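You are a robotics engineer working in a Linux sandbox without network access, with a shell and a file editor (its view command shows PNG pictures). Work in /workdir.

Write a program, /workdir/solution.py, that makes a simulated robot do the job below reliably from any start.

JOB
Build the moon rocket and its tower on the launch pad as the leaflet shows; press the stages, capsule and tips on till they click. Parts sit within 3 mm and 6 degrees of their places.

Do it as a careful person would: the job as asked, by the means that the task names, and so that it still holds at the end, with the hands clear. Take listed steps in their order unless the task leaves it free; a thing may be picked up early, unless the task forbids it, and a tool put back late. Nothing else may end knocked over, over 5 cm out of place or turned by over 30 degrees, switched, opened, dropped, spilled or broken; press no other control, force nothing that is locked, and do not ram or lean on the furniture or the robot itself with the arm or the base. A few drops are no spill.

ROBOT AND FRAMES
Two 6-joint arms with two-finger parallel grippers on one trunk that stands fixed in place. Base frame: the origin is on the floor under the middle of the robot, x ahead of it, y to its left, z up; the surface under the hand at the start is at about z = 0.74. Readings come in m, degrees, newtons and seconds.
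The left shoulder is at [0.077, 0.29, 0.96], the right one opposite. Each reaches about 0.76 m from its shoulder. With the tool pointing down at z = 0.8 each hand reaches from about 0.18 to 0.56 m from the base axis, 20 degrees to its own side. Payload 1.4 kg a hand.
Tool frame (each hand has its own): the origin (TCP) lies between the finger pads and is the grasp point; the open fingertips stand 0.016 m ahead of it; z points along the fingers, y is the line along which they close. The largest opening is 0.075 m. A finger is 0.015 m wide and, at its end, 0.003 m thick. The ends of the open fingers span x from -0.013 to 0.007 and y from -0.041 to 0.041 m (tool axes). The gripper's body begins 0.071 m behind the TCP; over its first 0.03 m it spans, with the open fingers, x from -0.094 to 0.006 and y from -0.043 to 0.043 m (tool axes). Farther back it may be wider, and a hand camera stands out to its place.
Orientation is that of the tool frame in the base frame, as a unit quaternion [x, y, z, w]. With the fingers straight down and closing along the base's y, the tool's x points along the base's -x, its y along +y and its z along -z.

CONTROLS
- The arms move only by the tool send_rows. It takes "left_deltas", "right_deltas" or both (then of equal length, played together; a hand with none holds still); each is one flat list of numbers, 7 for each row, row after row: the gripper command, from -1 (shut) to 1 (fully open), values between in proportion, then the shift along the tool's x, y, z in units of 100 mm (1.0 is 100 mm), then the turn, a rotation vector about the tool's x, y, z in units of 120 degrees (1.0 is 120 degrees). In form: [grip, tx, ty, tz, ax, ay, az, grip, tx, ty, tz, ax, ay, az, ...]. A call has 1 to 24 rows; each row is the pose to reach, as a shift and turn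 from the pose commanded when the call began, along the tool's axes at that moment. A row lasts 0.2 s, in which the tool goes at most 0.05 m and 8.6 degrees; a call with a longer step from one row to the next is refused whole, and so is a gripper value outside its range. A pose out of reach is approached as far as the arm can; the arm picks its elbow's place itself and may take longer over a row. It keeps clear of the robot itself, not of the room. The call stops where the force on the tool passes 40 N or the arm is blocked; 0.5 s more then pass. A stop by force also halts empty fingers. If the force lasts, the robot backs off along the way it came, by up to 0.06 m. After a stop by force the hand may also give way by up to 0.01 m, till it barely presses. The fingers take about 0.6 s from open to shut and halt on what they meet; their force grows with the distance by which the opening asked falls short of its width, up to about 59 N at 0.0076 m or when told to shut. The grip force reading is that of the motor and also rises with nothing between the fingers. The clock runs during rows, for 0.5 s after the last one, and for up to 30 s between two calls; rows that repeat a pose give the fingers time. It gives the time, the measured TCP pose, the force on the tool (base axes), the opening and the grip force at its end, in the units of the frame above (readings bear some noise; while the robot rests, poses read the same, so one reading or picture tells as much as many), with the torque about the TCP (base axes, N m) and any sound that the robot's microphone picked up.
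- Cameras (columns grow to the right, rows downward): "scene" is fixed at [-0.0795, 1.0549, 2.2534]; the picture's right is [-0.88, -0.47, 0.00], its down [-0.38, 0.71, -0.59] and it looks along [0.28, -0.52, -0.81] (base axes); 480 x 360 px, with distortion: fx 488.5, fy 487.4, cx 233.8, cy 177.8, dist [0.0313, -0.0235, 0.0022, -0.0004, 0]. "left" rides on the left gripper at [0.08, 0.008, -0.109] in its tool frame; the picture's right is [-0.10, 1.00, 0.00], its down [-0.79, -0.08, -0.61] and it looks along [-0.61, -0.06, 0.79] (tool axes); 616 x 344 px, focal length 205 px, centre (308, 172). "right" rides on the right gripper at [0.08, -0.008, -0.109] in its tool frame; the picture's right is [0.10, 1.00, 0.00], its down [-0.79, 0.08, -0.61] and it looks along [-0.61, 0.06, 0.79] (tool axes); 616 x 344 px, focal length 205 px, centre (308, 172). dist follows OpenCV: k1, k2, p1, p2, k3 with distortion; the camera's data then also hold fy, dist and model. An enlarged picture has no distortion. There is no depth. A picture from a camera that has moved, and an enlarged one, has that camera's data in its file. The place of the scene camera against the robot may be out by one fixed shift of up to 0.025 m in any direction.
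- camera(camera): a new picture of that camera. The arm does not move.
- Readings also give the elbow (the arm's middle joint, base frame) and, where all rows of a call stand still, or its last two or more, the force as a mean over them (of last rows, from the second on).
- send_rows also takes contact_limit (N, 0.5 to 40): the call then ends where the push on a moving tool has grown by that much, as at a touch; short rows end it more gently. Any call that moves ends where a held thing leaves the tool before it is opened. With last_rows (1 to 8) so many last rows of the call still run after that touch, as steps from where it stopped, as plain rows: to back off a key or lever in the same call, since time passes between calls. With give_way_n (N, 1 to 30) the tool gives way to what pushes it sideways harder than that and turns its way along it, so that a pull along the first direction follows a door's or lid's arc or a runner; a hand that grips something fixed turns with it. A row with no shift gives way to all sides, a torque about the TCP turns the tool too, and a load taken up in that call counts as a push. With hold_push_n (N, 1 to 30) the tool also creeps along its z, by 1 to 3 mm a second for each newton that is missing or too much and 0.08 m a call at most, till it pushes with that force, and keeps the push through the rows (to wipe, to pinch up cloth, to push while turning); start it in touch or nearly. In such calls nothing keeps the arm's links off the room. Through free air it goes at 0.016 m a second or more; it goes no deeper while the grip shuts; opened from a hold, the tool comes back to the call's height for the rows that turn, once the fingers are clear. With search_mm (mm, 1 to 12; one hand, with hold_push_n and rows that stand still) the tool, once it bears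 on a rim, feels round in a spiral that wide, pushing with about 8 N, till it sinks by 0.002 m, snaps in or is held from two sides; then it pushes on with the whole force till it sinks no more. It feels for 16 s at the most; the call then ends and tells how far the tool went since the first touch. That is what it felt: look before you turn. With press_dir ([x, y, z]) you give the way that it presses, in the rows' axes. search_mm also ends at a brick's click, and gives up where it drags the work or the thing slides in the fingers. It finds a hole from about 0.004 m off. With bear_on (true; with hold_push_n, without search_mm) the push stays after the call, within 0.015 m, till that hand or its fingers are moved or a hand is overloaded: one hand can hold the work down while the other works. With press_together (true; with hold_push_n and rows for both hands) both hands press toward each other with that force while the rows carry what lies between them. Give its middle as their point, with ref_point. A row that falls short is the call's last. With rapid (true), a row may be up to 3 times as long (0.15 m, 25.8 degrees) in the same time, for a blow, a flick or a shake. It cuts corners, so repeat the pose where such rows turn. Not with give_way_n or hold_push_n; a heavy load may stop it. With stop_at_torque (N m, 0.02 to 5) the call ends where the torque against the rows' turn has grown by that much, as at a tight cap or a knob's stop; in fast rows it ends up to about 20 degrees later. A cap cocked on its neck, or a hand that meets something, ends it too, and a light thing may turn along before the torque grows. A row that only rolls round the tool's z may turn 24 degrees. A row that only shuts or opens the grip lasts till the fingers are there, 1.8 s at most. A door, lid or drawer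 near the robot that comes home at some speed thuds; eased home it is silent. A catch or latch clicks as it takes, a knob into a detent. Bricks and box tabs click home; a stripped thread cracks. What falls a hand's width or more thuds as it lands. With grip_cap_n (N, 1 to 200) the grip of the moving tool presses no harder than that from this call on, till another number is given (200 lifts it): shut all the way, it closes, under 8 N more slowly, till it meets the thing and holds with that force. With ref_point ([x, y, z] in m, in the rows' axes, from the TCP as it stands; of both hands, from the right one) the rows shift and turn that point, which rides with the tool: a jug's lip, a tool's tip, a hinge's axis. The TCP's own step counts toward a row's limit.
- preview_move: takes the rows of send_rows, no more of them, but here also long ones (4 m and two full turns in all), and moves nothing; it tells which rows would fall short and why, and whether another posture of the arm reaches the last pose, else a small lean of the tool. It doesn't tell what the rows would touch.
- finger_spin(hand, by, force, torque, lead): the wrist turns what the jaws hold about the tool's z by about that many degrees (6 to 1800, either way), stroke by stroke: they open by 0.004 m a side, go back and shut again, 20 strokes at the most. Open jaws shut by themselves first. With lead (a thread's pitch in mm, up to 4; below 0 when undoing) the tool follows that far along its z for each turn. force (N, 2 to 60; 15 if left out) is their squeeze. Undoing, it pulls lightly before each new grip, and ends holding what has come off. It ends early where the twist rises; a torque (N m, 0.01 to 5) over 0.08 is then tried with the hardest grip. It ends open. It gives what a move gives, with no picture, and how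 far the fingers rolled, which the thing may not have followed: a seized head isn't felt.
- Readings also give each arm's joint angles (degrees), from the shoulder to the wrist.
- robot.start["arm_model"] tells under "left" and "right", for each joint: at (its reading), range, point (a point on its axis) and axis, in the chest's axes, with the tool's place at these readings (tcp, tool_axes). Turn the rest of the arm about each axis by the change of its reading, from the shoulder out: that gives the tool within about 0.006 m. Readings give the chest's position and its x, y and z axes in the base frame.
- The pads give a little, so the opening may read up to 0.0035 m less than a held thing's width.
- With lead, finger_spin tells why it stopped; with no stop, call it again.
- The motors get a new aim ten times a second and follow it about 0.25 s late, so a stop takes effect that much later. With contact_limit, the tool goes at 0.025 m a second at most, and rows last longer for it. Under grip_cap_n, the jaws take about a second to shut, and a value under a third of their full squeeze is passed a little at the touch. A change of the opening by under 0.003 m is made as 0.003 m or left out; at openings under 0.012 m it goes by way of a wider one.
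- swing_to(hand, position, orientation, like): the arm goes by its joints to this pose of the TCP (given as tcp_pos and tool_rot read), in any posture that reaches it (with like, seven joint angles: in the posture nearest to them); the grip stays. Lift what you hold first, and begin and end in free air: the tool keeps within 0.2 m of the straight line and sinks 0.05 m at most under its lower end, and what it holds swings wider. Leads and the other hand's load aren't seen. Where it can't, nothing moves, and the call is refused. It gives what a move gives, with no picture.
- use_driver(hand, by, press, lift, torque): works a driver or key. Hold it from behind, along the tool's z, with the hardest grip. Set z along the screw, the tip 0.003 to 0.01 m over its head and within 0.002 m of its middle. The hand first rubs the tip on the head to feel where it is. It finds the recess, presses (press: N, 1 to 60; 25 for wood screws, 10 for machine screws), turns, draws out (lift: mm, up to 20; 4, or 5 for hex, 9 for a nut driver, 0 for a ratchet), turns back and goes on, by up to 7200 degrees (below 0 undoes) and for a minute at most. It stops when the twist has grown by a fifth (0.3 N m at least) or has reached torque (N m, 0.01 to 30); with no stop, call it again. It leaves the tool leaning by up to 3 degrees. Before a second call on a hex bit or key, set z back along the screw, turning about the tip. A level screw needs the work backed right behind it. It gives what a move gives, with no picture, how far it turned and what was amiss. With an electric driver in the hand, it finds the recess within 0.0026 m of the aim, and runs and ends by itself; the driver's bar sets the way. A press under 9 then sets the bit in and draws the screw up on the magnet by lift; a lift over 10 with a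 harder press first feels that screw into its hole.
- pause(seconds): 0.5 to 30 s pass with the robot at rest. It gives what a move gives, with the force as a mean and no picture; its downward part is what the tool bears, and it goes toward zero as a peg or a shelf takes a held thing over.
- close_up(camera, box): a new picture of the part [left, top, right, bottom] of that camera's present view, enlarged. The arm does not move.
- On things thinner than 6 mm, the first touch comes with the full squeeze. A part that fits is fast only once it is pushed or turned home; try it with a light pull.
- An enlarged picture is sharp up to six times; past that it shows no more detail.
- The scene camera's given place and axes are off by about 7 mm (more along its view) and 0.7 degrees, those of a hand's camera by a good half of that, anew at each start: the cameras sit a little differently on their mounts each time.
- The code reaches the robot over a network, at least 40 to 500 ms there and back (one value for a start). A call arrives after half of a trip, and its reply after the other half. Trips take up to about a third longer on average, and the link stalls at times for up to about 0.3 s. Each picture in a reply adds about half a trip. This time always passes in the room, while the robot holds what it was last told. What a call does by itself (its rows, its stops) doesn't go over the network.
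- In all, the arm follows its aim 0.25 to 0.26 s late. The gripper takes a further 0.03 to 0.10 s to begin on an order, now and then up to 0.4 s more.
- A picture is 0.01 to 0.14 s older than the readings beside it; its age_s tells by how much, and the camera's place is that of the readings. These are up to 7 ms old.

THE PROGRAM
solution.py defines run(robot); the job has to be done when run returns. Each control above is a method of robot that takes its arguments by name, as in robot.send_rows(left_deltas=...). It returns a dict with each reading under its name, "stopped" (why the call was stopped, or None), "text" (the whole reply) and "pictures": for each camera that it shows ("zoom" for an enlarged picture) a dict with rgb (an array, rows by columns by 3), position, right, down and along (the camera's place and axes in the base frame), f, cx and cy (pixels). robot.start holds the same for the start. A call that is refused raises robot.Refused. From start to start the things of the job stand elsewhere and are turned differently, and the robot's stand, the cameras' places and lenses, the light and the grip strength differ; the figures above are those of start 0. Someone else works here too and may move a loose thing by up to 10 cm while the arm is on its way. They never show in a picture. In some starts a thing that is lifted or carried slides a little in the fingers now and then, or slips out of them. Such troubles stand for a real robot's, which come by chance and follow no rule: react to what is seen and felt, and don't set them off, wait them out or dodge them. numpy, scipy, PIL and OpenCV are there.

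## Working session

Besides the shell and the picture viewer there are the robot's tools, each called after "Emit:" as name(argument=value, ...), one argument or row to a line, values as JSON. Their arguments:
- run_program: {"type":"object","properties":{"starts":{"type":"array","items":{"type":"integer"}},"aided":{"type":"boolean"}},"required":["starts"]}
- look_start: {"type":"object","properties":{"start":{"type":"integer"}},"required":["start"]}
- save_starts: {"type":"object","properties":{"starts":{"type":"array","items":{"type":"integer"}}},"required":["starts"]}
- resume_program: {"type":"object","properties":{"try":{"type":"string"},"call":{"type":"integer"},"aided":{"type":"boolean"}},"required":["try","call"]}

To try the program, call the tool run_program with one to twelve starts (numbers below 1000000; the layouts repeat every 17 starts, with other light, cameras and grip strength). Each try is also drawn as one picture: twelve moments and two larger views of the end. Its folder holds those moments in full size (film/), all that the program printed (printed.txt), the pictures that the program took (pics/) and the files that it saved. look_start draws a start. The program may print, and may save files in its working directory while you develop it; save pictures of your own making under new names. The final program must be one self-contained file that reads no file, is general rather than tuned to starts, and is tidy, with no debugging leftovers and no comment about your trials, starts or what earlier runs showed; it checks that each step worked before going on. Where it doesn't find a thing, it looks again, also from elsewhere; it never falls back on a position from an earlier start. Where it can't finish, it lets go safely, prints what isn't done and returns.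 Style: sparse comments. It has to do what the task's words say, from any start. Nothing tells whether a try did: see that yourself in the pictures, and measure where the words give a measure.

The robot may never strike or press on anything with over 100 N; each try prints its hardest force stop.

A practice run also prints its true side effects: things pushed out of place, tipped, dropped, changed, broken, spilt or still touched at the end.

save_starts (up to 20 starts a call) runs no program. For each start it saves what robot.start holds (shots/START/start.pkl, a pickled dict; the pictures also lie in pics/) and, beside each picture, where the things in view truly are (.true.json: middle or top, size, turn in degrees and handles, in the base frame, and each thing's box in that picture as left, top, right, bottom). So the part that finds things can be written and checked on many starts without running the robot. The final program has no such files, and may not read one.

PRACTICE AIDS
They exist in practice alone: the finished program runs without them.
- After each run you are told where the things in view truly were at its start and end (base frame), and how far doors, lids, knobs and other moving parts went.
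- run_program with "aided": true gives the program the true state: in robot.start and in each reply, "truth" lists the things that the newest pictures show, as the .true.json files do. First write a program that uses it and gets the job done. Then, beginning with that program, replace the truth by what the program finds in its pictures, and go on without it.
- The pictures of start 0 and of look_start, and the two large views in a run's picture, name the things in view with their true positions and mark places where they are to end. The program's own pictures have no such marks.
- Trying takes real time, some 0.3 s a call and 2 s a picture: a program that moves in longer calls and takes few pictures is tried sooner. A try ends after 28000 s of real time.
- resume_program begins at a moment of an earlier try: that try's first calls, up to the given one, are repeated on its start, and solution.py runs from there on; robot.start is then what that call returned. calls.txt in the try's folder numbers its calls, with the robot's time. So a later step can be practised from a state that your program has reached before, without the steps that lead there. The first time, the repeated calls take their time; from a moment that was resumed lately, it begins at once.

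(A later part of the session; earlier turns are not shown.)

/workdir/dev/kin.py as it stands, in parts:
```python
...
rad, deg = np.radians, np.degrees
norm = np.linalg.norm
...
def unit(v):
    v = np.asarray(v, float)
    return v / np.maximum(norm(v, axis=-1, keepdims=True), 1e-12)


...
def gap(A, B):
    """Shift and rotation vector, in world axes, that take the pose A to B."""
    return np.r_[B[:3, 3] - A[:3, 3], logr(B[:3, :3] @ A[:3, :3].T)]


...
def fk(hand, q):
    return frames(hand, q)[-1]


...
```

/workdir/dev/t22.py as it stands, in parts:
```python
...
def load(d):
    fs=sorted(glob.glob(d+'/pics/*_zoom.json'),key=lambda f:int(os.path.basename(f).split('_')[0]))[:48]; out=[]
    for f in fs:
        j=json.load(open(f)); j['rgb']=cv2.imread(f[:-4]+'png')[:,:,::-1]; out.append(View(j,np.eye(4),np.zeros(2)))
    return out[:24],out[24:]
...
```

```bash
cd /workdir; grep -h -E 'fit confirm fin' runs/02[3-6]_start*/trace.txt | cut -c1-190 | head -40
```

```text
 145   fit confirm fin sc 0.73 n 25 d [0.8 0.1 0.7 0.1 0.4 0.3] sd [1.1 0.5 1.6] true [-0.  -0.   0.1] y-91.0 t1
 203   fit confirm fin sc 0.75 n 69 d [-0.  -0.9  0.5  0.  -0.3  0.2] sd [1.2 0.4 0.9] true [1.1 0.1 0.1] y89.0 t1
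 141   fit confirm fin sc 0.75 n 24 d [ 0.6  0.6  0.8 -0.1 -0.4 -0.4] sd [1.6 0.3 1.3] true [ 8.3  4.1 -0. ] y-90.0 t1
 198   fit confirm fin sc 0.82 n 68 d [-0.1  0.3 -0.1 -0.6 -0.   1. ] sd [1.2 0.3 0.9] true [9.4 3.1 0.9] y92.0 t1
 145   fit confirm fin sc 0.83 n 30 d [ 0.1 -0.4  0.2  0.8  0.3 -0.2] sd [0.4 1.1 1.6] true [-8.6 11.9  0.5] y174.0 t1
 182   fit confirm fin sc 0.70 n 24 d [-0.5  0.9  0.8 -0.  -0.  -0. ] sd [0.6 1.7 1.1] true [-10.6   9.8   0.3] y-5.0 t1
 141   fit confirm fin sc 0.70 n 34 d [-0.4 -0.  -0.2 -0.7  0.1  0.2] sd [0.5 0.8 1.7] true [-2.8 -1.1  0.6] y-13.0 t1
 177   fit confirm fin sc 0.84 n 36 d [-0.2 -0.9  0.3  0.6  0.3 -0. ] sd [0.4 0.8 1.7] true [-1.1 -2.2  0.9] y166.0 t1
 142   fit confirm fin sc 0.76 n 25 d [ 0.8 -0.5  0.7  0.3  1.  -0.1] sd [1.1 0.5 1.6] true [ 1.2  0.3 -0.4] y-92.0 t1
 201   fit confirm fin sc 0.82 n 69 d [ 0.  -0.2  1.1  0.1 -0.3  0.4] sd [1.3 0.3 0.9] true [ 1.1 -0.2 -0.2] y89.0 t1
 140   fit confirm fin sc 0.82 n 35 d [ 1.1  0.3  0.5 -0.6  0.1 -0.1] sd [0.4 0.6 1.7] true [6.5 0.7 0.5] y-12.0 t1
 175   fit confirm fin sc 0.80 n 24 d [ 0.3 -0.2  0.2  1.  -0.4  0.3] sd [0.5 1.  1.6] true [7.8 1.1 0.6] y168.0 t1
 143   fit confirm fin sc 0.81 n 38 d [ 0.7  0.5  0.5 -0.8 -0.1 -0.3] sd [0.3 0.8 1.7] true [-9.4 11.4  0.1] y5.0 t1
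 178   fit confirm fin sc 0.67 n 26 d [ 0.5 -0.3  0.   0.1  0.   0.2] sd [0.3 1.6 1.3] true [-8.3 13.1  0.3] y-175.0 t1
 139   fit confirm fin sc 0.62 n 27 d [ 1.  -0.   0.4  0.1  0.5 -0. ] sd [1.4 0.3 1.5] true [0.5 0.1 0.4] y-90.0 t1
 198   fit confirm fin sc 0.79 n 67 d [ 0.4 -0.1  0.3 -0.4 -0.6  0.4] sd [1.  0.3 1.1] true [ 2.1  0.3 -0.1] y91.0 t1
 140   fit confirm fin sc 0.66 n 18 d [ 0.2 -0.5  0.7  0.7  0.3  0.2] sd [0.9 1.5 1.4] true [ 4.6  1.7 -0.1] y170.0 t1
 174   fit confirm fin sc 0.65 n 29 d [0.1 0.5 0.3 0.4 0.2 0. ] sd [0.5 0.9 1.7] true [4.8 0.3 0.3] y-9.0 t1
 272   fit confirm fin sc 0.85 n 19 d [ 1.  -1.1  0.4  0.7  0.7 -0. ] sd [0.9 1.4 1.5] true [-10.5   3.8   0.1] y164.0 t1
 308   fit confirm fin sc 0.77 n 33 d [ 0.5 -0.7 -0.2 -0.4  0.2 -0.1] sd [0.4 0.8 1.7] true [-13.1   3.2   0.6] y-15.0 t1
 141   fit confirm fin sc 0.77 n 40 d [ 0.6  0.4  0.6 -0.3  0.4 -0.1] sd [0.4 0.6 1.8] true [ 1.5 -0.6 -0. ] y-8.0 t1
 173   fit confirm fin sc 0.68 n 24 d [ 0.1 -0.5  0.5  1.1 -0.2 -0.1] sd [0.6 1.1 1.6] true [2.4 1.7 0.4] y172.0 t1
 235   fit confirm fin sc 0.65 n 13 d [ 0.5 -0.7  1.4  0.1  0.5  0.3] sd [0.9 1.8 1.1] true [ 9.4 -1.1 -0.6] y-173.0 t1
```

```bash
cd /workdir; ls runs/026_start34 runs/026_start34/film | head -40; ls runs/026_start34/pics | tail -5; sed -n 680,740p runs/026_start35/trace.txt | cut -c1-150
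```

```text
runs/026_start34:
calls.txt
ck
film
film.png
log.pkl
ov
pics
printed.txt
solution.py
trace.txt

runs/026_start34/film:
00_0s.png
01_47s.png
02_100s.png
03_162s.png
04_257s.png
05_356s.png
06_551s.png
07_760s.png
08_938s.png
09_1101s.png
10_1358s.png
11_1551s.png
881_zoom.png
886_zoom.json
886_zoom.png
897_zoom.json
897_zoom.png
 766   settle err [ 0.8 -0.6  0.6 -0.1 -0.  -0.1] F [ 1.1 -0.2 -0.2] w 46.3
 767   grip 0.0 -> 23.9 f 28.6
 768   line err [-0.8  1.3 -2.8  0.3 -0.1 -0.2] F [-0.9 -0.7 -0.2] w 23.9
 769   line err [ 0.9 -0.5 -2.6  0.1  0.1  0. ] F [ 2.6 -2.2 -0.6] w 23.9
 772   fit check_hold booster tip sc 0.81 n 31 d [ 0.4  0.1 -0.2 -0.1 -0.6 -1. ] sd [0.9 0.6 0.3] true [0.9 0.3 0.2] y113.0 t101
 772 seat
 774   go left [ 11.  34.  94.  68.  59. -74.]
 776   fit check_hold booster tip sc 0.83 n 31 d [-0.   0.1  0.   0.1  0.   0. ] sd [0.1 0.5 1.1] true [2.7 0.  1.3] y97.0 t1
 777   cal n50 [ 0.1  0.   0.  -0.  -0.   0. ]
 777   fit sight_pad group sc 0.55 n 174 d [-0.4 -0.4 -0.6 -0.1  0.   0.2] sd [0.3 0.6 0.7] 
 777   settle err [-0.5  0.9 -0.5  0.4 -0.2 -0.6] F [-0.1 -0.2  0.7] w 23.9
 778   line err [0.3 0.3 0.7 0.1 0.5 0.1] F [ 0.1 -0.3  2.4] w 23.9
 780   fit check_hold booster tip sc 0.84 n 31 d [ 0.   0.3  0.3  0.1 -0.  -0. ] sd [0.1 0.5 1.1] true [2.6 0.5 0.7] y98.0 t0
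 780   fit sight_host booster pair sc 0.68 n 47 d [-0.2 -0.   0.1  0.1  0.  -0. ] sd [0.1 0.5 0.4] true [ 2.6  0.2 -0.4] y-90.0 t0
 781   line err [ 0.7 -1.4  5.5 -1.2  0.4  0.5] F [1.2 0.1 2.4] w 23.9
 782   line err [ 1.2 -0.8  7.2 -1.3 -0.2  0.5] F [ 0.9 -0.5  3.9] w 23.9
 783   push err [ 0.6 -1.1  2.3 -1.4  0.1  0.5] F [ 0.4 -0.2  4.8] w 23.9 [ 0.   0.  -2.5]
 783 LOWER booster tip False [ 0.7 -1.5 18.7 -1.4  0.1  0.5]
 784   line err [-0.7 -0.4 -0.  -0.2  0.3 -0.1] F [ 0.   0.5 -0.7] w 23.9
 786   fit check_hold booster tip sc 0.83 n 32 d [-0.   0.2  0.3  0.  -0.   0. ] sd [0.1 0.6 1. ] true [2.5 0.3 1.2] y99.0 t2
 786   fit sight_host booster pair sc 0.68 n 40 d [-0.4  0.3  0.1  0.1  0.   0.2] sd [0.1 0.6 0.4] true [ 2.8 -0.2 -0.4] y-90.0 t0
 787   line err [ 1.2 -0.7  2.2 -0.9 -0.4  0.4] F [-0.4 -1.4  3.4] w 23.9
 788   line err [ 1.3 -0.2  7.1 -1.  -0.4  0.4] F [-0.7 -0.7  3. ] w 23.9
 789   push err [ 1.1 -0.5  1.8 -1.1  0.2  0.6] F [-0.6 -1.1  4.3] w 23.9 [ 0.   0.  -2.5]
 789 LOWER booster tip False [ 1.1 -0.9 14.6 -1.1  0.2  0.6]
 790   line err [-0.6  1.1 -3.5  1.7 -0.1 -0.6] F [ 1.   1.7 -0.7] w 23.9
 793   fit check_hold booster tip sc 0.77 n 32 d [ 0.1  0.3  0.3  0.1 -0.2 -0. ] sd [0.1 0.5 1. ] true [2.1 0.6 0.2] y99.0 t0
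 793   fit sight_host booster pair sc 0.75 n 32 d [-0.5  0.3  0.  -0.   0.1  0.1] sd [0.2 0.6 0.4] true [ 2.9 -0.2 -0.3] y-90.0 t0
 794   line err [ 0.8  0.2  1.5 -0.  -0.4  0.3] F [0.7 0.7 2.6] w 23.9
 795   line err [ 0.9 -0.4  7.2 -0.8 -0.2  0.4] F [-0.4  0.5  4. ] w 23.9
 796   push err [ 0.4 -0.4  2.1 -0.9  0.3  0.4] F [0.1 0.2 4.5] w 23.9 [ 0.   0.  -2.5]
 796 LOWER booster tip False [ 0.4 -0.7 14.1 -0.9  0.3  0.4]
 797   line err [ 0.5  0.4 -2.5  0.7  0.3 -0.2] F [ 0.4  0.6 -0.1] w 23.8
 799   fit check_hold booster tip sc 0.84 n 31 d [ 0.   0.2  0.1  0.2  0.1 -0. ] sd [0.1 0.5 1. ] true [2.5 0.1 0.2] y99.0 t1
 799   fit sight_host booster pair sc 0.63 n 48 d [-0.1  0.1  0.1  0.   0.   0.1] sd [0.1 0.6 0.4] true [ 2.5  0.  -0.4] y-90.0 t0
 800   line err [ 0.1 -0.5  1.1 -0.2  0.   0.1] F [-0.8 -0.8  2.5] w 23.8
 801   line err [ 0.1  0.   7.4 -1.1  0.1  0.4] F [-0.5  0.1  3.6] w 23.8
 802   push err [ 0.1 -0.2  2.2 -1.1  0.6  0.5] F [0.  0.2 4.4] w 23.8 [ 0.   0.  -2.5]
 802 LOWER booster tip False [ 0.  -0.6 14.1 -1.1  0.6  0.5]
 803   line err [ 0.7 -0.3 -1.3 -0.   0.1 -0.1] F [ 0.5  0.8 -0.1] w 23.8
 805   fit check_hold booster tip sc 0.87 n 31 d [ 0.   0.2  0.2  0.2  0.  -0. ] sd [0.1 0.5 1. ] true [2.4 0.5 0.5] y99.0 t2
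 805   fit sight_host booster pair sc 0.62 n 45 d [-0.   0.1  0.1  0.   0.   0. ] sd [0.1 0.6 0.4] true [ 2.5  0.1 -0.4] y-90.0 t0
 806   line err [ 1.   0.   1.7  0.1 -0.6  0. ] F [2.3 1.1 1.1] w 23.8
 807   line err [ 1.   0.7  7.  -0.8 -0.7  0.4] F [0.4 0.2 4.2] w 23.8
 808   push err [ 0.7  0.2  1.6 -1.1  0.6  0.6] F [0.2 0.  4.1] w 23.8 [ 0.   0.  -2.5]
 808 LOWER booster tip False [ 0.5 -0.1 13.6 -1.1  0.6  0.6]
 809   line err [-0.2  1.6 -4.4  1.8  0.2 -0.6] F [ 0.2  0.2 -0.1] w 23.8
 811   fit check_hold booster tip sc 0.76 n 31 d [ 0.   0.2  0.1  0.2  0.1 -0. ] sd [0.1 0.5 1.1] true [2.2 0.3 1.2] y99.0 t1
 811   fit sight_host booster pair sc 0.61 n 41 d [-0.3  0.2  0.   0.  -0.2  0.1] sd [0.1 0.6 0.4] true [ 1.7 -0.1  0.6] y-90.0 t0
 812   line err [-0.5  0.5  1.1 -0.3  0.7  0.4] F [-0.1  0.   2.9] w 23.8
 813   line err [ 0.1 -0.2  7.5 -1.2  0.3  0.5] F [0.6 0.5 4.5] w 23.8
 814   push err [-0.5 -0.1  1.8 -1.2  0.6  0.5] F [-0.6 -0.5  5. ] w 23.8 [ 0.   0.  -2.5]
 814 LOWER booster tip False [-0.6 -0.5 13.9 -1.2  0.6  0.5]
 815   line err [-0.   0.4 -3.8  0.8  0.3 -0.3] F [ 0.2  0.7 -0.4] w 23.8
 817   fit check_hold booster tip sc 0.83 n 31 d [ 0.   0.2  0.2  0.2  0.1 -0. ] sd [0.1 0.5 1. ] true [1.5 0.5 0.5] y99.0 t1
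 817   fit sight_host booster pair sc 0.65 n 46 d [-0.1  0.1  0.   0.   0.1  0.1] sd [0.1 0.6 0.4] true [ 2.5 -0.  -0.4] y-90.0 t0
 818   line err [ 1.4 -0.2  1.8 -0.3 -0.2  0. ] F [-0.7 -0.2  1.2] w 23.8
 819   line err [-0.  -0.2  6.7 -1.   0.4  0.5] F [0.2 1.1 4.6] w 23.8
 820   push err [-0.   0.   0.7 -0.7  0.6  0.4] F [-0.9  2.9  4.9] w 23.8 [ 0.   0.  -2.5]
 821   line err [-0.  -0.4  7.8 -1.3  0.2  0.3] F [-0.6  1.   5.4] w 23.8
 822   push err [ 0.2  0.1 -0.7 -0.8 -0.2  0.2] F [-0.5  0.9  3.8] w 23.8 [ 0.   0.  -2.5]
```

```bash
cd /workdir; grep -n -E '  go (left|right) \[[^]]*\]' runs/026_start35/trace.txt | awk '{gsub(/[\[\]]/," "); if ($(NF-3)+0<56) print}' | head; for f in runs/02[56]_start*/trace.txt; do echo $f; grep -E 'settle' $f | awk '{gsub(/[\[\]]/," "); e=sqrt($4*$4+$5*$5+$6*$6); if (e>3) print}' | head -4; done
```

```text
380: 429   go left  -20.  63.  43.  76.  12.  97. 
395: 444   go left  -17.  68.  37.  76.  -3. -80. 
402: 455   go left   1. 45. 55. 74. 35. 86. 
492: 528   go left  -20.  68.  39.  64.  18. -61. 
510: 544   go left  -20.  69.  37.  65.  18. -61. 
805: 893   go left  -44.  61.  47.  65.   2.  10. 
runs/025_start11/trace.txt
  97   settle err   3.  -1.1  1.9 -0.1 -0.7 -0.   F  -1.2  0.4 -0.9  w 43.0
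runs/025_start2/trace.txt
 582   settle err   -7.5   1.7 -16.7   0.5   2.5  -0.1  F  -0.3 -0.2  0.7  w 54.7
runs/025_start26/trace.txt
 690   settle err  -3.7  2.1 -6.3  0.6  1.1 -0.1  F  -1.9  1.5  1.   w 55.0
runs/025_start27/trace.txt
 417   settle err   1.7 -4.7  3.  -0.8 -0.3  0.   F   0.7 -0.9 -1.1  w 44.9
 454   settle err   3.4  0.9  1.4  0.1 -0.8  0.2  F   1.1 -0.2 -0.7  w 44.8
runs/025_start28/trace.txt
 222   settle err   2.6 -1.1  3.6 -0.3 -0.6  0.1  F  -0.3  0.2 -0.8  w 24.1
 589   settle err   2.4 -1.8  3.2 -0.5 -0.5 -0.1  F  -1.8 -0.2 -0.1  w 37.7
 600   settle err  -2.5  1.6 -2.7  0.3  0.8  0.3  F   2.  -1.2  0.4  w 23.7
 773   settle err  -2.4  0.3 -6.1 -1.   0.9  0.1  F  3.4 2.  0.   w 14.1
runs/025_start4/trace.txt
 161   settle err   2.1 -1.8  2.4 -0.2 -0.7  0.1  F   0.9 -1.3 -0.7  w 3.2
 320   settle err  -1.   2.9 -3.   0.7  0.3  0.1  F   1.6 -1.7 -0.3  w 64.1
runs/026_start34/trace.txt
 198   settle err   2.   0.5  2.9 -0.1 -0.7 -0.1  F   0.  -0.9 -0.4  w 58.0
 302   settle err  -0.  -0.1  3.5 -0.  -0.2  0.1  F   3.1 -0.6  1.2  w 42.9
runs/026_start35/trace.txt
 439   settle err   3.2 -0.9  0.  -0.2 -0.6  0.1  F  -3.1  0.7  0.2  w 42.1
 539   settle err   5.6 -2.3  8.4 -0.6 -1.4  0.1  F   4.1 -1.8 -0.1  w 40.7
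1242   settle err   0.3  1.8  3.2 -0.1 -0.3  0.1  F  -4.4  1.9  5.7  w 45.4
runs/026_start37/trace.txt
 725   settle err  -4.6 -2.4 -6.4 -0.8  1.2  0.1  F  -2.3 -2.   1.1  w 41.8
runs/026_start39/trace.txt
 450   settle err   1.  -0.2 -2.9  0.   0.1  0.   F   0.3 -0.4 -0.3  w 42.9
 846   settle err  -3.  -0.5 -1.5 -0.3  0.5  0.1  F  0.  0.7 0.   w 54.9
runs/026_start46/trace.txt
 327   settle err   1.2 -0.7  5.9 -0.2 -0.1  0.2  F   1.7 -1.  -0.6  w 63.9
 374   settle err   0.1  0.6  3.5  0.1 -0.1  0.1  F  -1.2  0.1 -1.5  w 41.9
 653   settle err  -0.5 -1.7 -2.6 -0.4  0.1 -0.2  F   1.9  1.9 -0.8  w 55.9
runs/026_start47/trace.txt
```

```bash
cd /workdir; sed -n 508,545p runs/026_start35/trace.txt | cut -c1-130; echo; grep -n -B9 -A3 -E '^ 582   settle' runs/025_start2/trace.txt | cut -c1-130;  echo; grep -n -B9 -A3 -E '^ 725   settle' runs/026_start37/trace.txt | cut -c1-130; echo; grep -n -B9 -A3 -E '^ 690   settle' runs/025_start26/trace.txt | cut -c1-130
```

```text
 543 SETBACK there is no free way for the right hand
 543 PLAN t860 cpu75 booster tip [520.   18.3 762.7] left cost 7.8 w25 tilt 18->11 rest [374.9  -1.4 762.8] 101 H[-13.   0.   6.]
 544   go left [-20.  69.  37.  65.  18. -61.]
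 546   cal n33 [-0.2  0.  -0.   0.   0.   0. ]
 547   fit measure booster tip sc 0.13 n 87 d [-1.7  1.1 -0.1 -0.5  0.8 -2.6] sd [0.3 0.2 0.7] true [ 11.5 -12.   -0.4] y-46.0 t10
 547 SETBACK the booster tip is not where it was
 547 seek
 549   go left [-45.  40.  63.  68. -14.  76.]
 554   cal n34 [ 0.  0.  0. -0. -0. -0.]
 556   go left [ 50. -20. 115.  50.  -0.   0.]
 557   go right [ 14.  46.  68.  54. -22.   1.]
 562   cal n9 [ 0.1 -0.1  0.  -0.  -0.  -0. ]
 563   go right [-12. -25. 119.  56.  -0.   0.]
 565   go left [-17.  44.  63.  59.  31. 102.]
 570   cal n35 [-0.  0.  0.  0. -0.  0.]
 570   fit measure booster tip sc 0.17 n 180 d [-0.6 -0.3  0.   0.1 -0.1  0.4] sd [0.3 0.4 0.5] true [ 10.4 -10.6  -0.6] y-46.0 t1
 570   fit measure launch tower sc 0.69 n 497 d [-0.5 -0.1 -0.1  0.7 -0.1 -2.1] sd [0.1 0.2 0.2] true [2.1 0.2 0.1] y-90.0 t0
 570   fit measure booster tip sc 0.83 n 162 d [-0.6  0.1  0.2  0.4  0.7 -0.1] sd [0.1 0.2 0.3] true [ 1.7 -0.4 -0.7] y141.0 t101
 570 SEARCH [('booster tip', array([529.,   5., 763.]), 101)] lost []
 570 PLAN t907 cpu83 booster tip [529.3   5.  762.8] right cost 7.4 w25 tilt -34->-19 rest [ 380.  -177.2  762.8] 101 H[-10.8   0.
 572   go left [ 50. -20. 115.  50.  -0.  -0.]
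 574   go right [ 45.  60.  57.  41.  28. -15.]
 576   cal n10 [-0.5  0.1 -0.3 -0.   0.   0. ]
 577   fit measure booster tip sc 0.87 n 63 d [ 0.6  0.4  0.2  0.2 -0.2 -0.4] sd [0.5 0.3 0.5] true [ 1.3  0.1 -0.6] y-46.0 t101
 578   line err [-0.7  1.9  0.8  0.1 -0.   0.1] F [-2.9 -2.8  0. ] w 28.8
 580   fit measure booster tip sc 0.81 n 55 d [-0.6 -0.5 -0.1 -0.   0.1  0.1] sd [0.4 0.2 0.4] true [ 1.8  0.6 -0.4] y-46.0 t101
 581   line err [-0.2  0.5  0.6  0.  -0.2 -0.1] F [-2.1 -1.5  1.5] w 28.8
 582   line err [-0.6 -0.6  1.  -0.  -0.3 -0.1] F [-1.6 -1.4 -0.1] w 28.8
 582   settle err [-0.6 -0.6  1.  -0.  -0.3 -0.1] F [-1.6 -1.4 -0.1] w 28.8
 583   grip 0.0 -> 23.7 f 27.2
 584   line err [ 1.   0.1 -1.4 -0.1  0.   0. ] F [ 1.2  1.6 -1.3] w 23.5
 585   line err [-1.2  1.6 -2.   0.1  0.2  0.1] F [ 2.8  2.5 -0.9] w 23.5
 587   fit check_hold booster tip sc 0.77 n 51 d [ 1.6  1.9  0.4  0.8 -0.5  1.1] sd [0.8 0.3 0.7] true [ 2.3 -0.6 -1.6] y-46.0 t10
 587 set_down
 589   go right [ 20.  21. 115.  36. -16. -71.]
 591   cal n11 [ 0.  -0.2 -0.3  0.   0.  -0. ]
 592   fit check_hold booster tip sc 0.85 n 50 d [ 0.   0.4 -0.6 -0.8 -0.  -0.2] sd [0.2 0.6 0.8] true [ 1.4  0.5 -1.1] y-4.0 t102
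 593   line err [-1.   0.8 -0.6  0.1  0.2 -0.1] F [1.2 0.8 0.9] w 23.5

508- 571   go left [-4. 67. 43. 57. 42. 67.]
509- 574   cal n31 [-0.3  0.  -0.1 -0.   0.   0. ]
510- 575   fit measure second stage sc 0.79 n 204 d [ 3.5  0.1 -0.8  0.2  0.  -0.7] sd [0.1 0.5 0.2] true [5.5 3.  0.9] y31.0 t98
511- 576   line err [ 1.2 -0.6  4.2 -0.2 -0.1 -0.3] F [1.8 0.5 0. ] w 54.7
512- 578   fit measure second stage sc 0.78 n 196 d [ 4.  -1.3  0.4 -0.  -0.   0. ] sd [0.1 0.4 0.1] true [1.5 4.4 0.6] y31.0 t98
513- 579   line err [-1.3 -0.6 -2.3 -0.2  0.3 -0. ] F [-2.3 -0.1  0.2] w 54.7
514- 580   line err [-1.2 -0.9 -5.9 -0.   0.8 -0.2] F [2.9 0.5 0.2] w 54.7
515- 581   line err [ 8.4 -1.2 13.4 -0.4 -2.6  0.3] F [-2.   0.2  0.4] w 54.7
516- 582   line err [ -7.5   1.7 -16.7   0.5   2.5  -0.1] F [-0.3 -0.2  0.7] w 54.7
517: 582   settle err [ -7.5   1.7 -16.7   0.5   2.5  -0.1] F [-0.3 -0.2  0.7] w 54.7
518- 583   grip 0.0 -> 33.7 f 28.8
519- 584   line err [ -2.1   1.1 -11.8   0.3   0.9  -0.1] F [ 1.3 -0.1 -0.2] w 33.7
520- 585   line err [-0.1 -1.   2.4  0.3 -0.2  0.3] F [-2.7 -0.1 -1.2] w 33.7

648- 715   go right [28. 44. 61. 49. 13. 26.]
649- 717   cal n17 [-0.   0.1  0.   0.   0.   0. ]
650- 718   fit measure launch tower sc 0.85 n 174 d [ 4.1 -0.6 -1.   0.  -0.8 -1.8] sd [0.9 0.4 0.5] true [0.6 0.5 1. ] y-90.0 t0
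651- 719   line err [-1.  -1.  -0.3 -0.2  0.2  0. ] F [-1.9 -1.  -0.7] w 41.8
652- 721   fit measure launch tower sc 0.89 n 177 d [ 0.3  0.6  0.4 -0.   0.3  0.2] sd [0.7 0.4 0.3] true [ 0.2 -0.2  0.7] y-90.0 
653- 722   line err [ 0.2 -0.   0.7 -0.  -0.5  0. ] F [-2.9 -0.9 -1.4] w 41.8
654- 723   line err [-1.4 -1.5 -1.8 -0.1  0.5  0.1] F [-3.7 -1.2 -1.3] w 41.8
655- 724   line err [ 3.7  1.6  5.1  0.5 -0.8 -0.2] F [ 0.6 -0.1 -0.4] w 41.8
656- 725   line err [-4.6 -2.4 -6.4 -0.8  1.2  0.1] F [-2.3 -2.   1.1] w 41.8
657: 725   settle err [-4.6 -2.4 -6.4 -0.8  1.2  0.1] F [-2.3 -2.   1.1] w 41.8
658- 726   grip 0.0 -> 21.6 f 29.2
659- 727   line err [-1.  -0.2 -3.1 -0.1  0.3  0.1] F [-0.2 -1.3 -1.8] w 21.6
660- 728   line err [-0.5  0.7 -3.4 -0.2  0.4 -0. ] F [-0.2 -0.1 -2.1] w 21.6

655- 686   fit measure second stage sc 0.71 n 178 d [-0.4 -0.5  0.  -0.  -0.  -0.1] sd [0.1 0.4 0.1] true [ 4.3 10.8  0.4] y163.0 
656- 687    !! None ['stops so far: 2']
657- 687   line err [-3.6 -0.1  1.1 -0.2 -0.  -0.4] F [-1.6  1.   0.3] w 55.0
658- 688    !! None ['stops so far: 2']
659- 688   line err [-5.   0.7 -1.  -0.   0.2 -0.1] F [-2.   2.1  0.3] w 55.0
660- 689    !! None ['stops so far: 2']
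661- 689   line err [-4.6  2.3 -4.1  0.5  0.6  0. ] F [-2.2  2.4  0.2] w 55.0
662- 690    !! None ['stops so far: 2']
663- 690   line err [-3.7  2.1 -6.3  0.6  1.1 -0.1] F [-1.9  1.5  1. ] w 55.0
664: 690   settle err [-3.7  2.1 -6.3  0.6  1.1 -0.1] F [-1.9  1.5  1. ] w 55.0
665- 691    !! None ['stops so far: 2']
666- 691   grip 0.0 -> 33.9 f 28.5
667- 692    !! None ['stops so far: 2']
```

```bash
cd /workdir/dev; cat > t28.py <<'E'
import pickle,sys,numpy as np
from kin import *
np.set_printoptions(precision=2,suppress=True,linewidth=200)
for run in sys.argv[1:]:
    L=pickle.load(open(f'../runs/{run}/log.pkl','rb'))
    err=np.array([norm(gap(fk(h,t),fk(h,q))[:3]) if free and np.abs(t-s).max()<rad(6) else 0 for h,s,t,a,q,free,n in L])
    k=int(np.argmax(err)); print(run,k)
    for h,s,t,a,q,free,n in L[k-4:k+2]: print(h[0],n,'q',deg(q[:3]).round(),'want',deg(t-s)[:4],'got',deg(q-s)[:4],'aim-q',deg(a-q)[:4],'aim-t',deg(a-t)[:4])
E
python3 t28.py 025_start2 026_start37 026_start35
```

```text
025_start2 232
l 5 q [-6. 74. 35.] want [-2.27  6.25 -6.23 -0.28] got [-2.25  6.71 -8.03  1.11] aim-q [-0.27  0.38  1.55 -0.97] aim-t [-0.25  0.84 -0.25  0.42]
l 5 q [-7. 78. 32.] want [-0.93  3.62 -4.57  0.03] got [-0.95  3.46 -3.69 -0.53] aim-q [-0.24  0.83 -0.61  0.52] aim-t [-0.26  0.67  0.27 -0.05]
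l 4 q [-8. 81. 26.] want [-0.54  1.5  -2.29  0.14] got [-0.61  3.96 -6.08  2.35] aim-q [-0.19 -1.73  3.67 -2.01] aim-t [-0.25  0.73 -0.12  0.2 ]
l 4 q [-8. 77. 32.] want [ 0.4  -2.49  3.85 -2.24] got [ 0.35 -4.77  6.05 -5.1 ] aim-q [ 0.38  0.44 -0.92  1.58] aim-t [ 0.33 -1.83  1.28 -1.28]
l 5 q [-8. 82. 26.] want [ 0.05  2.31 -2.26  2.89] got [ 0.07  5.42 -5.34  5.58] aim-q [ 0.33 -2.32  2.5  -2.01] aim-t [ 0.35  0.79 -0.58  0.67]
l 4 q [-8. 80. 26.] want [-0.46  0.2  -3.7   5.9 ] got [-0.42  1.86 -4.62  6.18] aim-q [-0.28 -1.73  1.16 -0.52] aim-t [-0.24 -0.07  0.23 -0.23]
026_start37 278
r 5 q [26. 49. 59.] want [-1.03  4.68 -2.04 -4.  ] got [-1.06  4.55 -1.78 -3.93] aim-q [-0.29  0.8  -0.76 -0.63] aim-t [-0.32  0.67 -0.51 -0.55]
r 5 q [26. 51. 58.] want [-0.29  2.56 -2.45 -0.12] got [-0.24  2.1  -1.62 -0.91] aim-q [-0.34  1.11 -1.31  0.06] aim-t [-0.29  0.65 -0.48 -0.73]
r 5 q [26. 53. 56.] want [-0.25  1.78 -1.67  0.4 ] got [-0.37  1.83 -1.49  0.64] aim-q [-0.22  0.84 -1.03  0.31] aim-t [-0.33  0.89 -0.85  0.55]
r 3 q [26. 53. 55.] want [ 0.43 -0.12 -0.18 -0.38] got [ 0.38 -0.14 -1.02 -0.45] aim-q [ 0.33 -0.84 -0.2  -0.36] aim-t [ 0.28 -0.86 -1.05 -0.42]
r 4 q [26. 53. 57.] want [0.05 0.09 0.91 0.2 ] got [0.11 0.39 1.45 0.74] aim-q [ 0.26  0.52 -0.13 -0.03] aim-t [0.32 0.82 0.41 0.52]
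r 6 q [26. 52. 53.] want [-0.59 -0.91 -3.95  3.14] got [-0.58 -0.81 -3.51  2.9 ] aim-q [-0.29 -1.05 -1.18  0.5 ] aim-t [-0.28 -0.96 -0.74  0.26]
026_start35 210
l 5 q [-21.  70.  40.] want [-1.22  2.31  1.9  -4.19] got [-1.02  2.1   2.03 -4.16] aim-q [-0.41  0.98  0.21 -0.16] aim-t [-0.21  0.77  0.34 -0.13]
l 5 q [-21.  73.  39.] want [-0.54  1.73 -0.56 -1.14] got [-0.51  2.4  -1.92 -0.99] aim-q [-0.32  0.18  0.68 -0.31] aim-t [-0.29  0.85 -0.68 -0.16]
l 5 q [-21.  73.  40.] want [-0.28  0.27  1.25 -1.03] got [-0.19  0.56  1.51 -1.05] aim-q [-0.39  0.3   0.56 -0.2 ] aim-t [-0.3   0.59  0.82 -0.23]
l 3 q [-21.  73.  40.] want [-0.09 -0.4  -0.28  0.08] got [-0.12 -0.39 -0.22  0.57] aim-q [-0.31 -1.25 -0.33  0.1 ] aim-t [-0.34 -1.24 -0.27  0.58]
l 3 q [-21.  72.  39.] want [ 0.36 -0.   -0.06 -0.54] got [ 0.37 -0.53 -0.88 -0.76] aim-q [ 0.23 -0.73  0.52 -0.2 ] aim-t [ 0.24 -1.25 -0.3  -0.42]
l 6 q [-20.  68.  39.] want [ 1.35 -3.57 -1.15  7.33] got [ 1.35 -3.66 -0.22  6.87] aim-q [ 0.24 -0.93 -1.05  0.96] aim-t [ 0.25 -1.02 -0.12  0.49]
```

```bash
cd /workdir/dev; cat > t29.py <<'E'
import pickle,sys,glob,numpy as np
from kin import *
np.set_printoptions(precision=2,suppress=True,linewidth=200)
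R=[]
for f in glob.glob('../runs/02[56]_start*/log.pkl'):
    L=pickle.load(open(f,'rb'))
    for p,(h,s,t,a,q,free,n) in zip(L,L[1:]):
        if free and p[0]==h and p[5] and np.abs(t-s).max()<rad(8):
            R.append((deg(t-s),deg(q-t),deg(p[2]-p[1]),deg(s),n,deg(p[3]-p[4]),deg(a-q)))
W,E,PW,S,N,L0,L1=map(np.array,zip(*R)); print(len(W))
for j in range(6):
    w,e,pw=W[:,j],E[:,j]*np.sign(W[:,j]),PW[:,j]; out=''
    for name,m in (('tiny',abs(w)<0.05),('same<.5',(abs(w)>.05)&(abs(w)<.5)&(w*L0[:,j]>0)),('rev<.5',(abs(w)>.05)&(abs(w)<.5)&(w*L0[:,j]<0)),('same',(abs(w)>.5)&(w*L0[:,j]>0)),('rev',(abs(w)>.5)&(w*L0[:,j]<0))):
        out+=' | %s n%d %.2f±%.2f'%(name,m.sum(),e[m].mean(),e[m].std())
    print(j,out)
for lo,hi in((20,45),(45,60),(60,80),(80,100),(100,150)):
    m=(S[:,2]>lo)&(S[:,2]<=hi); print(lo,m.sum(),E[m].std(0), 'lead+',[round(np.median(L1[m&(W[:,j]>.3),j]),2) for j in range(4)],'lead-',[round(np.median(L1[m&(W[:,j]<-.3),j]),2) for j in range(4)])
E
python3 t29.py
```

```text
1670
0  | tiny n131 0.06±0.06 | same<.5 n539 0.00±0.08 | rev<.5 n473 0.01±0.08 | same n321 -0.01±0.10 | rev n206 0.01±0.11
1  | tiny n22 0.16±0.14 | same<.5 n167 0.07±0.19 | rev<.5 n163 0.03±0.23 | same n1015 -0.03±0.27 | rev n303 -0.09±0.29
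2  | tiny n23 0.18±0.33 | same<.5 n240 0.15±0.29 | rev<.5 n191 0.17±0.30 | same n802 0.01±0.43 | rev n414 0.06±0.38
3  | tiny n14 0.13±0.25 | same<.5 n121 0.22±0.35 | rev<.5 n119 0.18±0.30 | same n1024 -0.03±0.37 | rev n392 0.00±0.38
4  | tiny n106 0.07±0.11 | same<.5 n607 -0.04±0.16 | rev<.5 n678 0.03±0.15 | same n175 -0.21±0.26 | rev n104 -0.09±0.18
5  | tiny n112 0.06±0.10 | same<.5 n470 0.02±0.15 | rev<.5 n556 0.04±0.16 | same n337 -0.04±0.21 | rev n195 -0.01±0.18
20 48 [0.09 0.8  1.08 0.79 0.15 0.17] lead+ [np.float64(0.3), np.float64(0.81), np.float64(0.04), np.float64(0.0)] lead- [np.float64(-0.28), np.float64(-1.2), np.float64(-0.54), np.float64(-0.26)]
45 226 [0.08 0.3  0.52 0.41 0.19 0.14] lead+ [np.float64(0.29), np.float64(0.85), np.float64(0.43), np.float64(0.27)] lead- [np.float64(-0.29), np.float64(-1.24), np.float64(-0.61), np.float64(-0.52)]
60 489 [0.09 0.24 0.4  0.38 0.18 0.16] lead+ [np.float64(0.3), np.float64(0.79), np.float64(0.37), np.float64(0.3)] lead- [np.float64(-0.29), np.float64(-1.26), np.float64(-0.48), np.float64(-0.46)]
80 457 [0.09 0.2  0.29 0.34 0.19 0.19] lead+ [np.float64(0.29), np.float64(0.69), np.float64(0.45), np.float64(0.39)] lead- [np.float64(-0.28), np.float64(-1.09), np.float64(-0.58), np.float64(-0.55)]
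100 450 [0.1  0.19 0.25 0.28 0.18 0.17] lead+ [np.float64(0.28), np.float64(0.65), np.float64(0.4), np.float64(0.41)] lead- [np.float64(-0.27), np.float64(-0.99), np.float64(-0.56), np.float64(-0.5)]
```

```bash
cd /workdir/dev; cat > t29.py <<'E'
import pickle,sys,glob,numpy as np
from kin import *
np.set_printoptions(precision=2,suppress=True,linewidth=200)
R=[]
for f in glob.glob('../runs/02[3-6]_start*/log.pkl'):
    L=pickle.load(open(f,'rb'))
    for p,(h,s,t,a,q,free,n) in zip(L,L[1:]):
        w=gap(fk(h,s),fk(h,t))[:3]*1000; e=gap(fk(h,t),fk(h,q))[:3]*1000
        if free and p[0]==h and p[5] and norm(w)<35:
            R.append((norm(w),e@unit(w),norm(e),deg(s[2]),n))
R=np.array(R)
for lo,hi in((20,40),(40,50),(50,60),(60,80),(80,100),(100,150)):
    out=''
    for a,b in((0,2.5),(2.5,6),(6,10),(10,18),(18,35)):
        m=(R[:,3]>lo)&(R[:,3]<=hi)&(R[:,0]>a)&(R[:,0]<=b)
        out+=' | %4.1f n%3d over %4.1f e %4.1f'%(R[m,0].mean(),m.sum(),R[m,1].mean(),np.sqrt((R[m,2]**2).mean())) if m.any() else ' |'+' '*26
    print('%3d'%lo,out)
E
python3 t29.py
```

```text
 20  |  2.2 n  1 over -0.9 e  1.3 |  4.4 n  3 over  2.3 e  6.5 |  7.8 n  5 over  3.6 e  7.7 | 15.2 n  6 over  2.8 e  9.7 | 23.2 n  3 over -4.0 e  8.6
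 40  |  2.1 n  4 over -0.3 e  1.0 |  3.8 n 28 over  0.1 e  2.9 |  8.0 n 14 over  0.3 e  2.7 | 15.3 n 18 over -0.2 e  3.1 | 25.8 n 24 over -1.0 e  4.2
 50  |  2.1 n  8 over  0.1 e  2.6 |  4.3 n 34 over  0.6 e  2.6 |  7.9 n 31 over  0.5 e  3.6 | 14.2 n 34 over -0.9 e  2.3 | 28.1 n 47 over -1.3 e  2.9
 60  |  2.3 n  9 over -0.2 e  1.8 |  4.3 n 97 over  0.3 e  2.4 |  8.1 n100 over -0.2 e  2.3 | 13.4 n101 over -0.5 e  2.4 | 27.6 n151 over -0.8 e  2.4
 80  |  2.1 n 13 over -0.2 e  1.8 |  4.4 n 56 over  0.5 e  2.1 |  7.8 n106 over  0.0 e  1.8 | 13.3 n 86 over -0.0 e  2.1 | 28.0 n174 over -0.3 e  1.9
100  |  2.3 n  5 over -0.2 e  1.2 |  4.1 n 36 over  0.5 e  2.2 |  7.8 n 96 over  0.3 e  1.6 | 12.7 n102 over  0.1 e  1.9 | 28.2 n235 over  0.3 e  1.9
```

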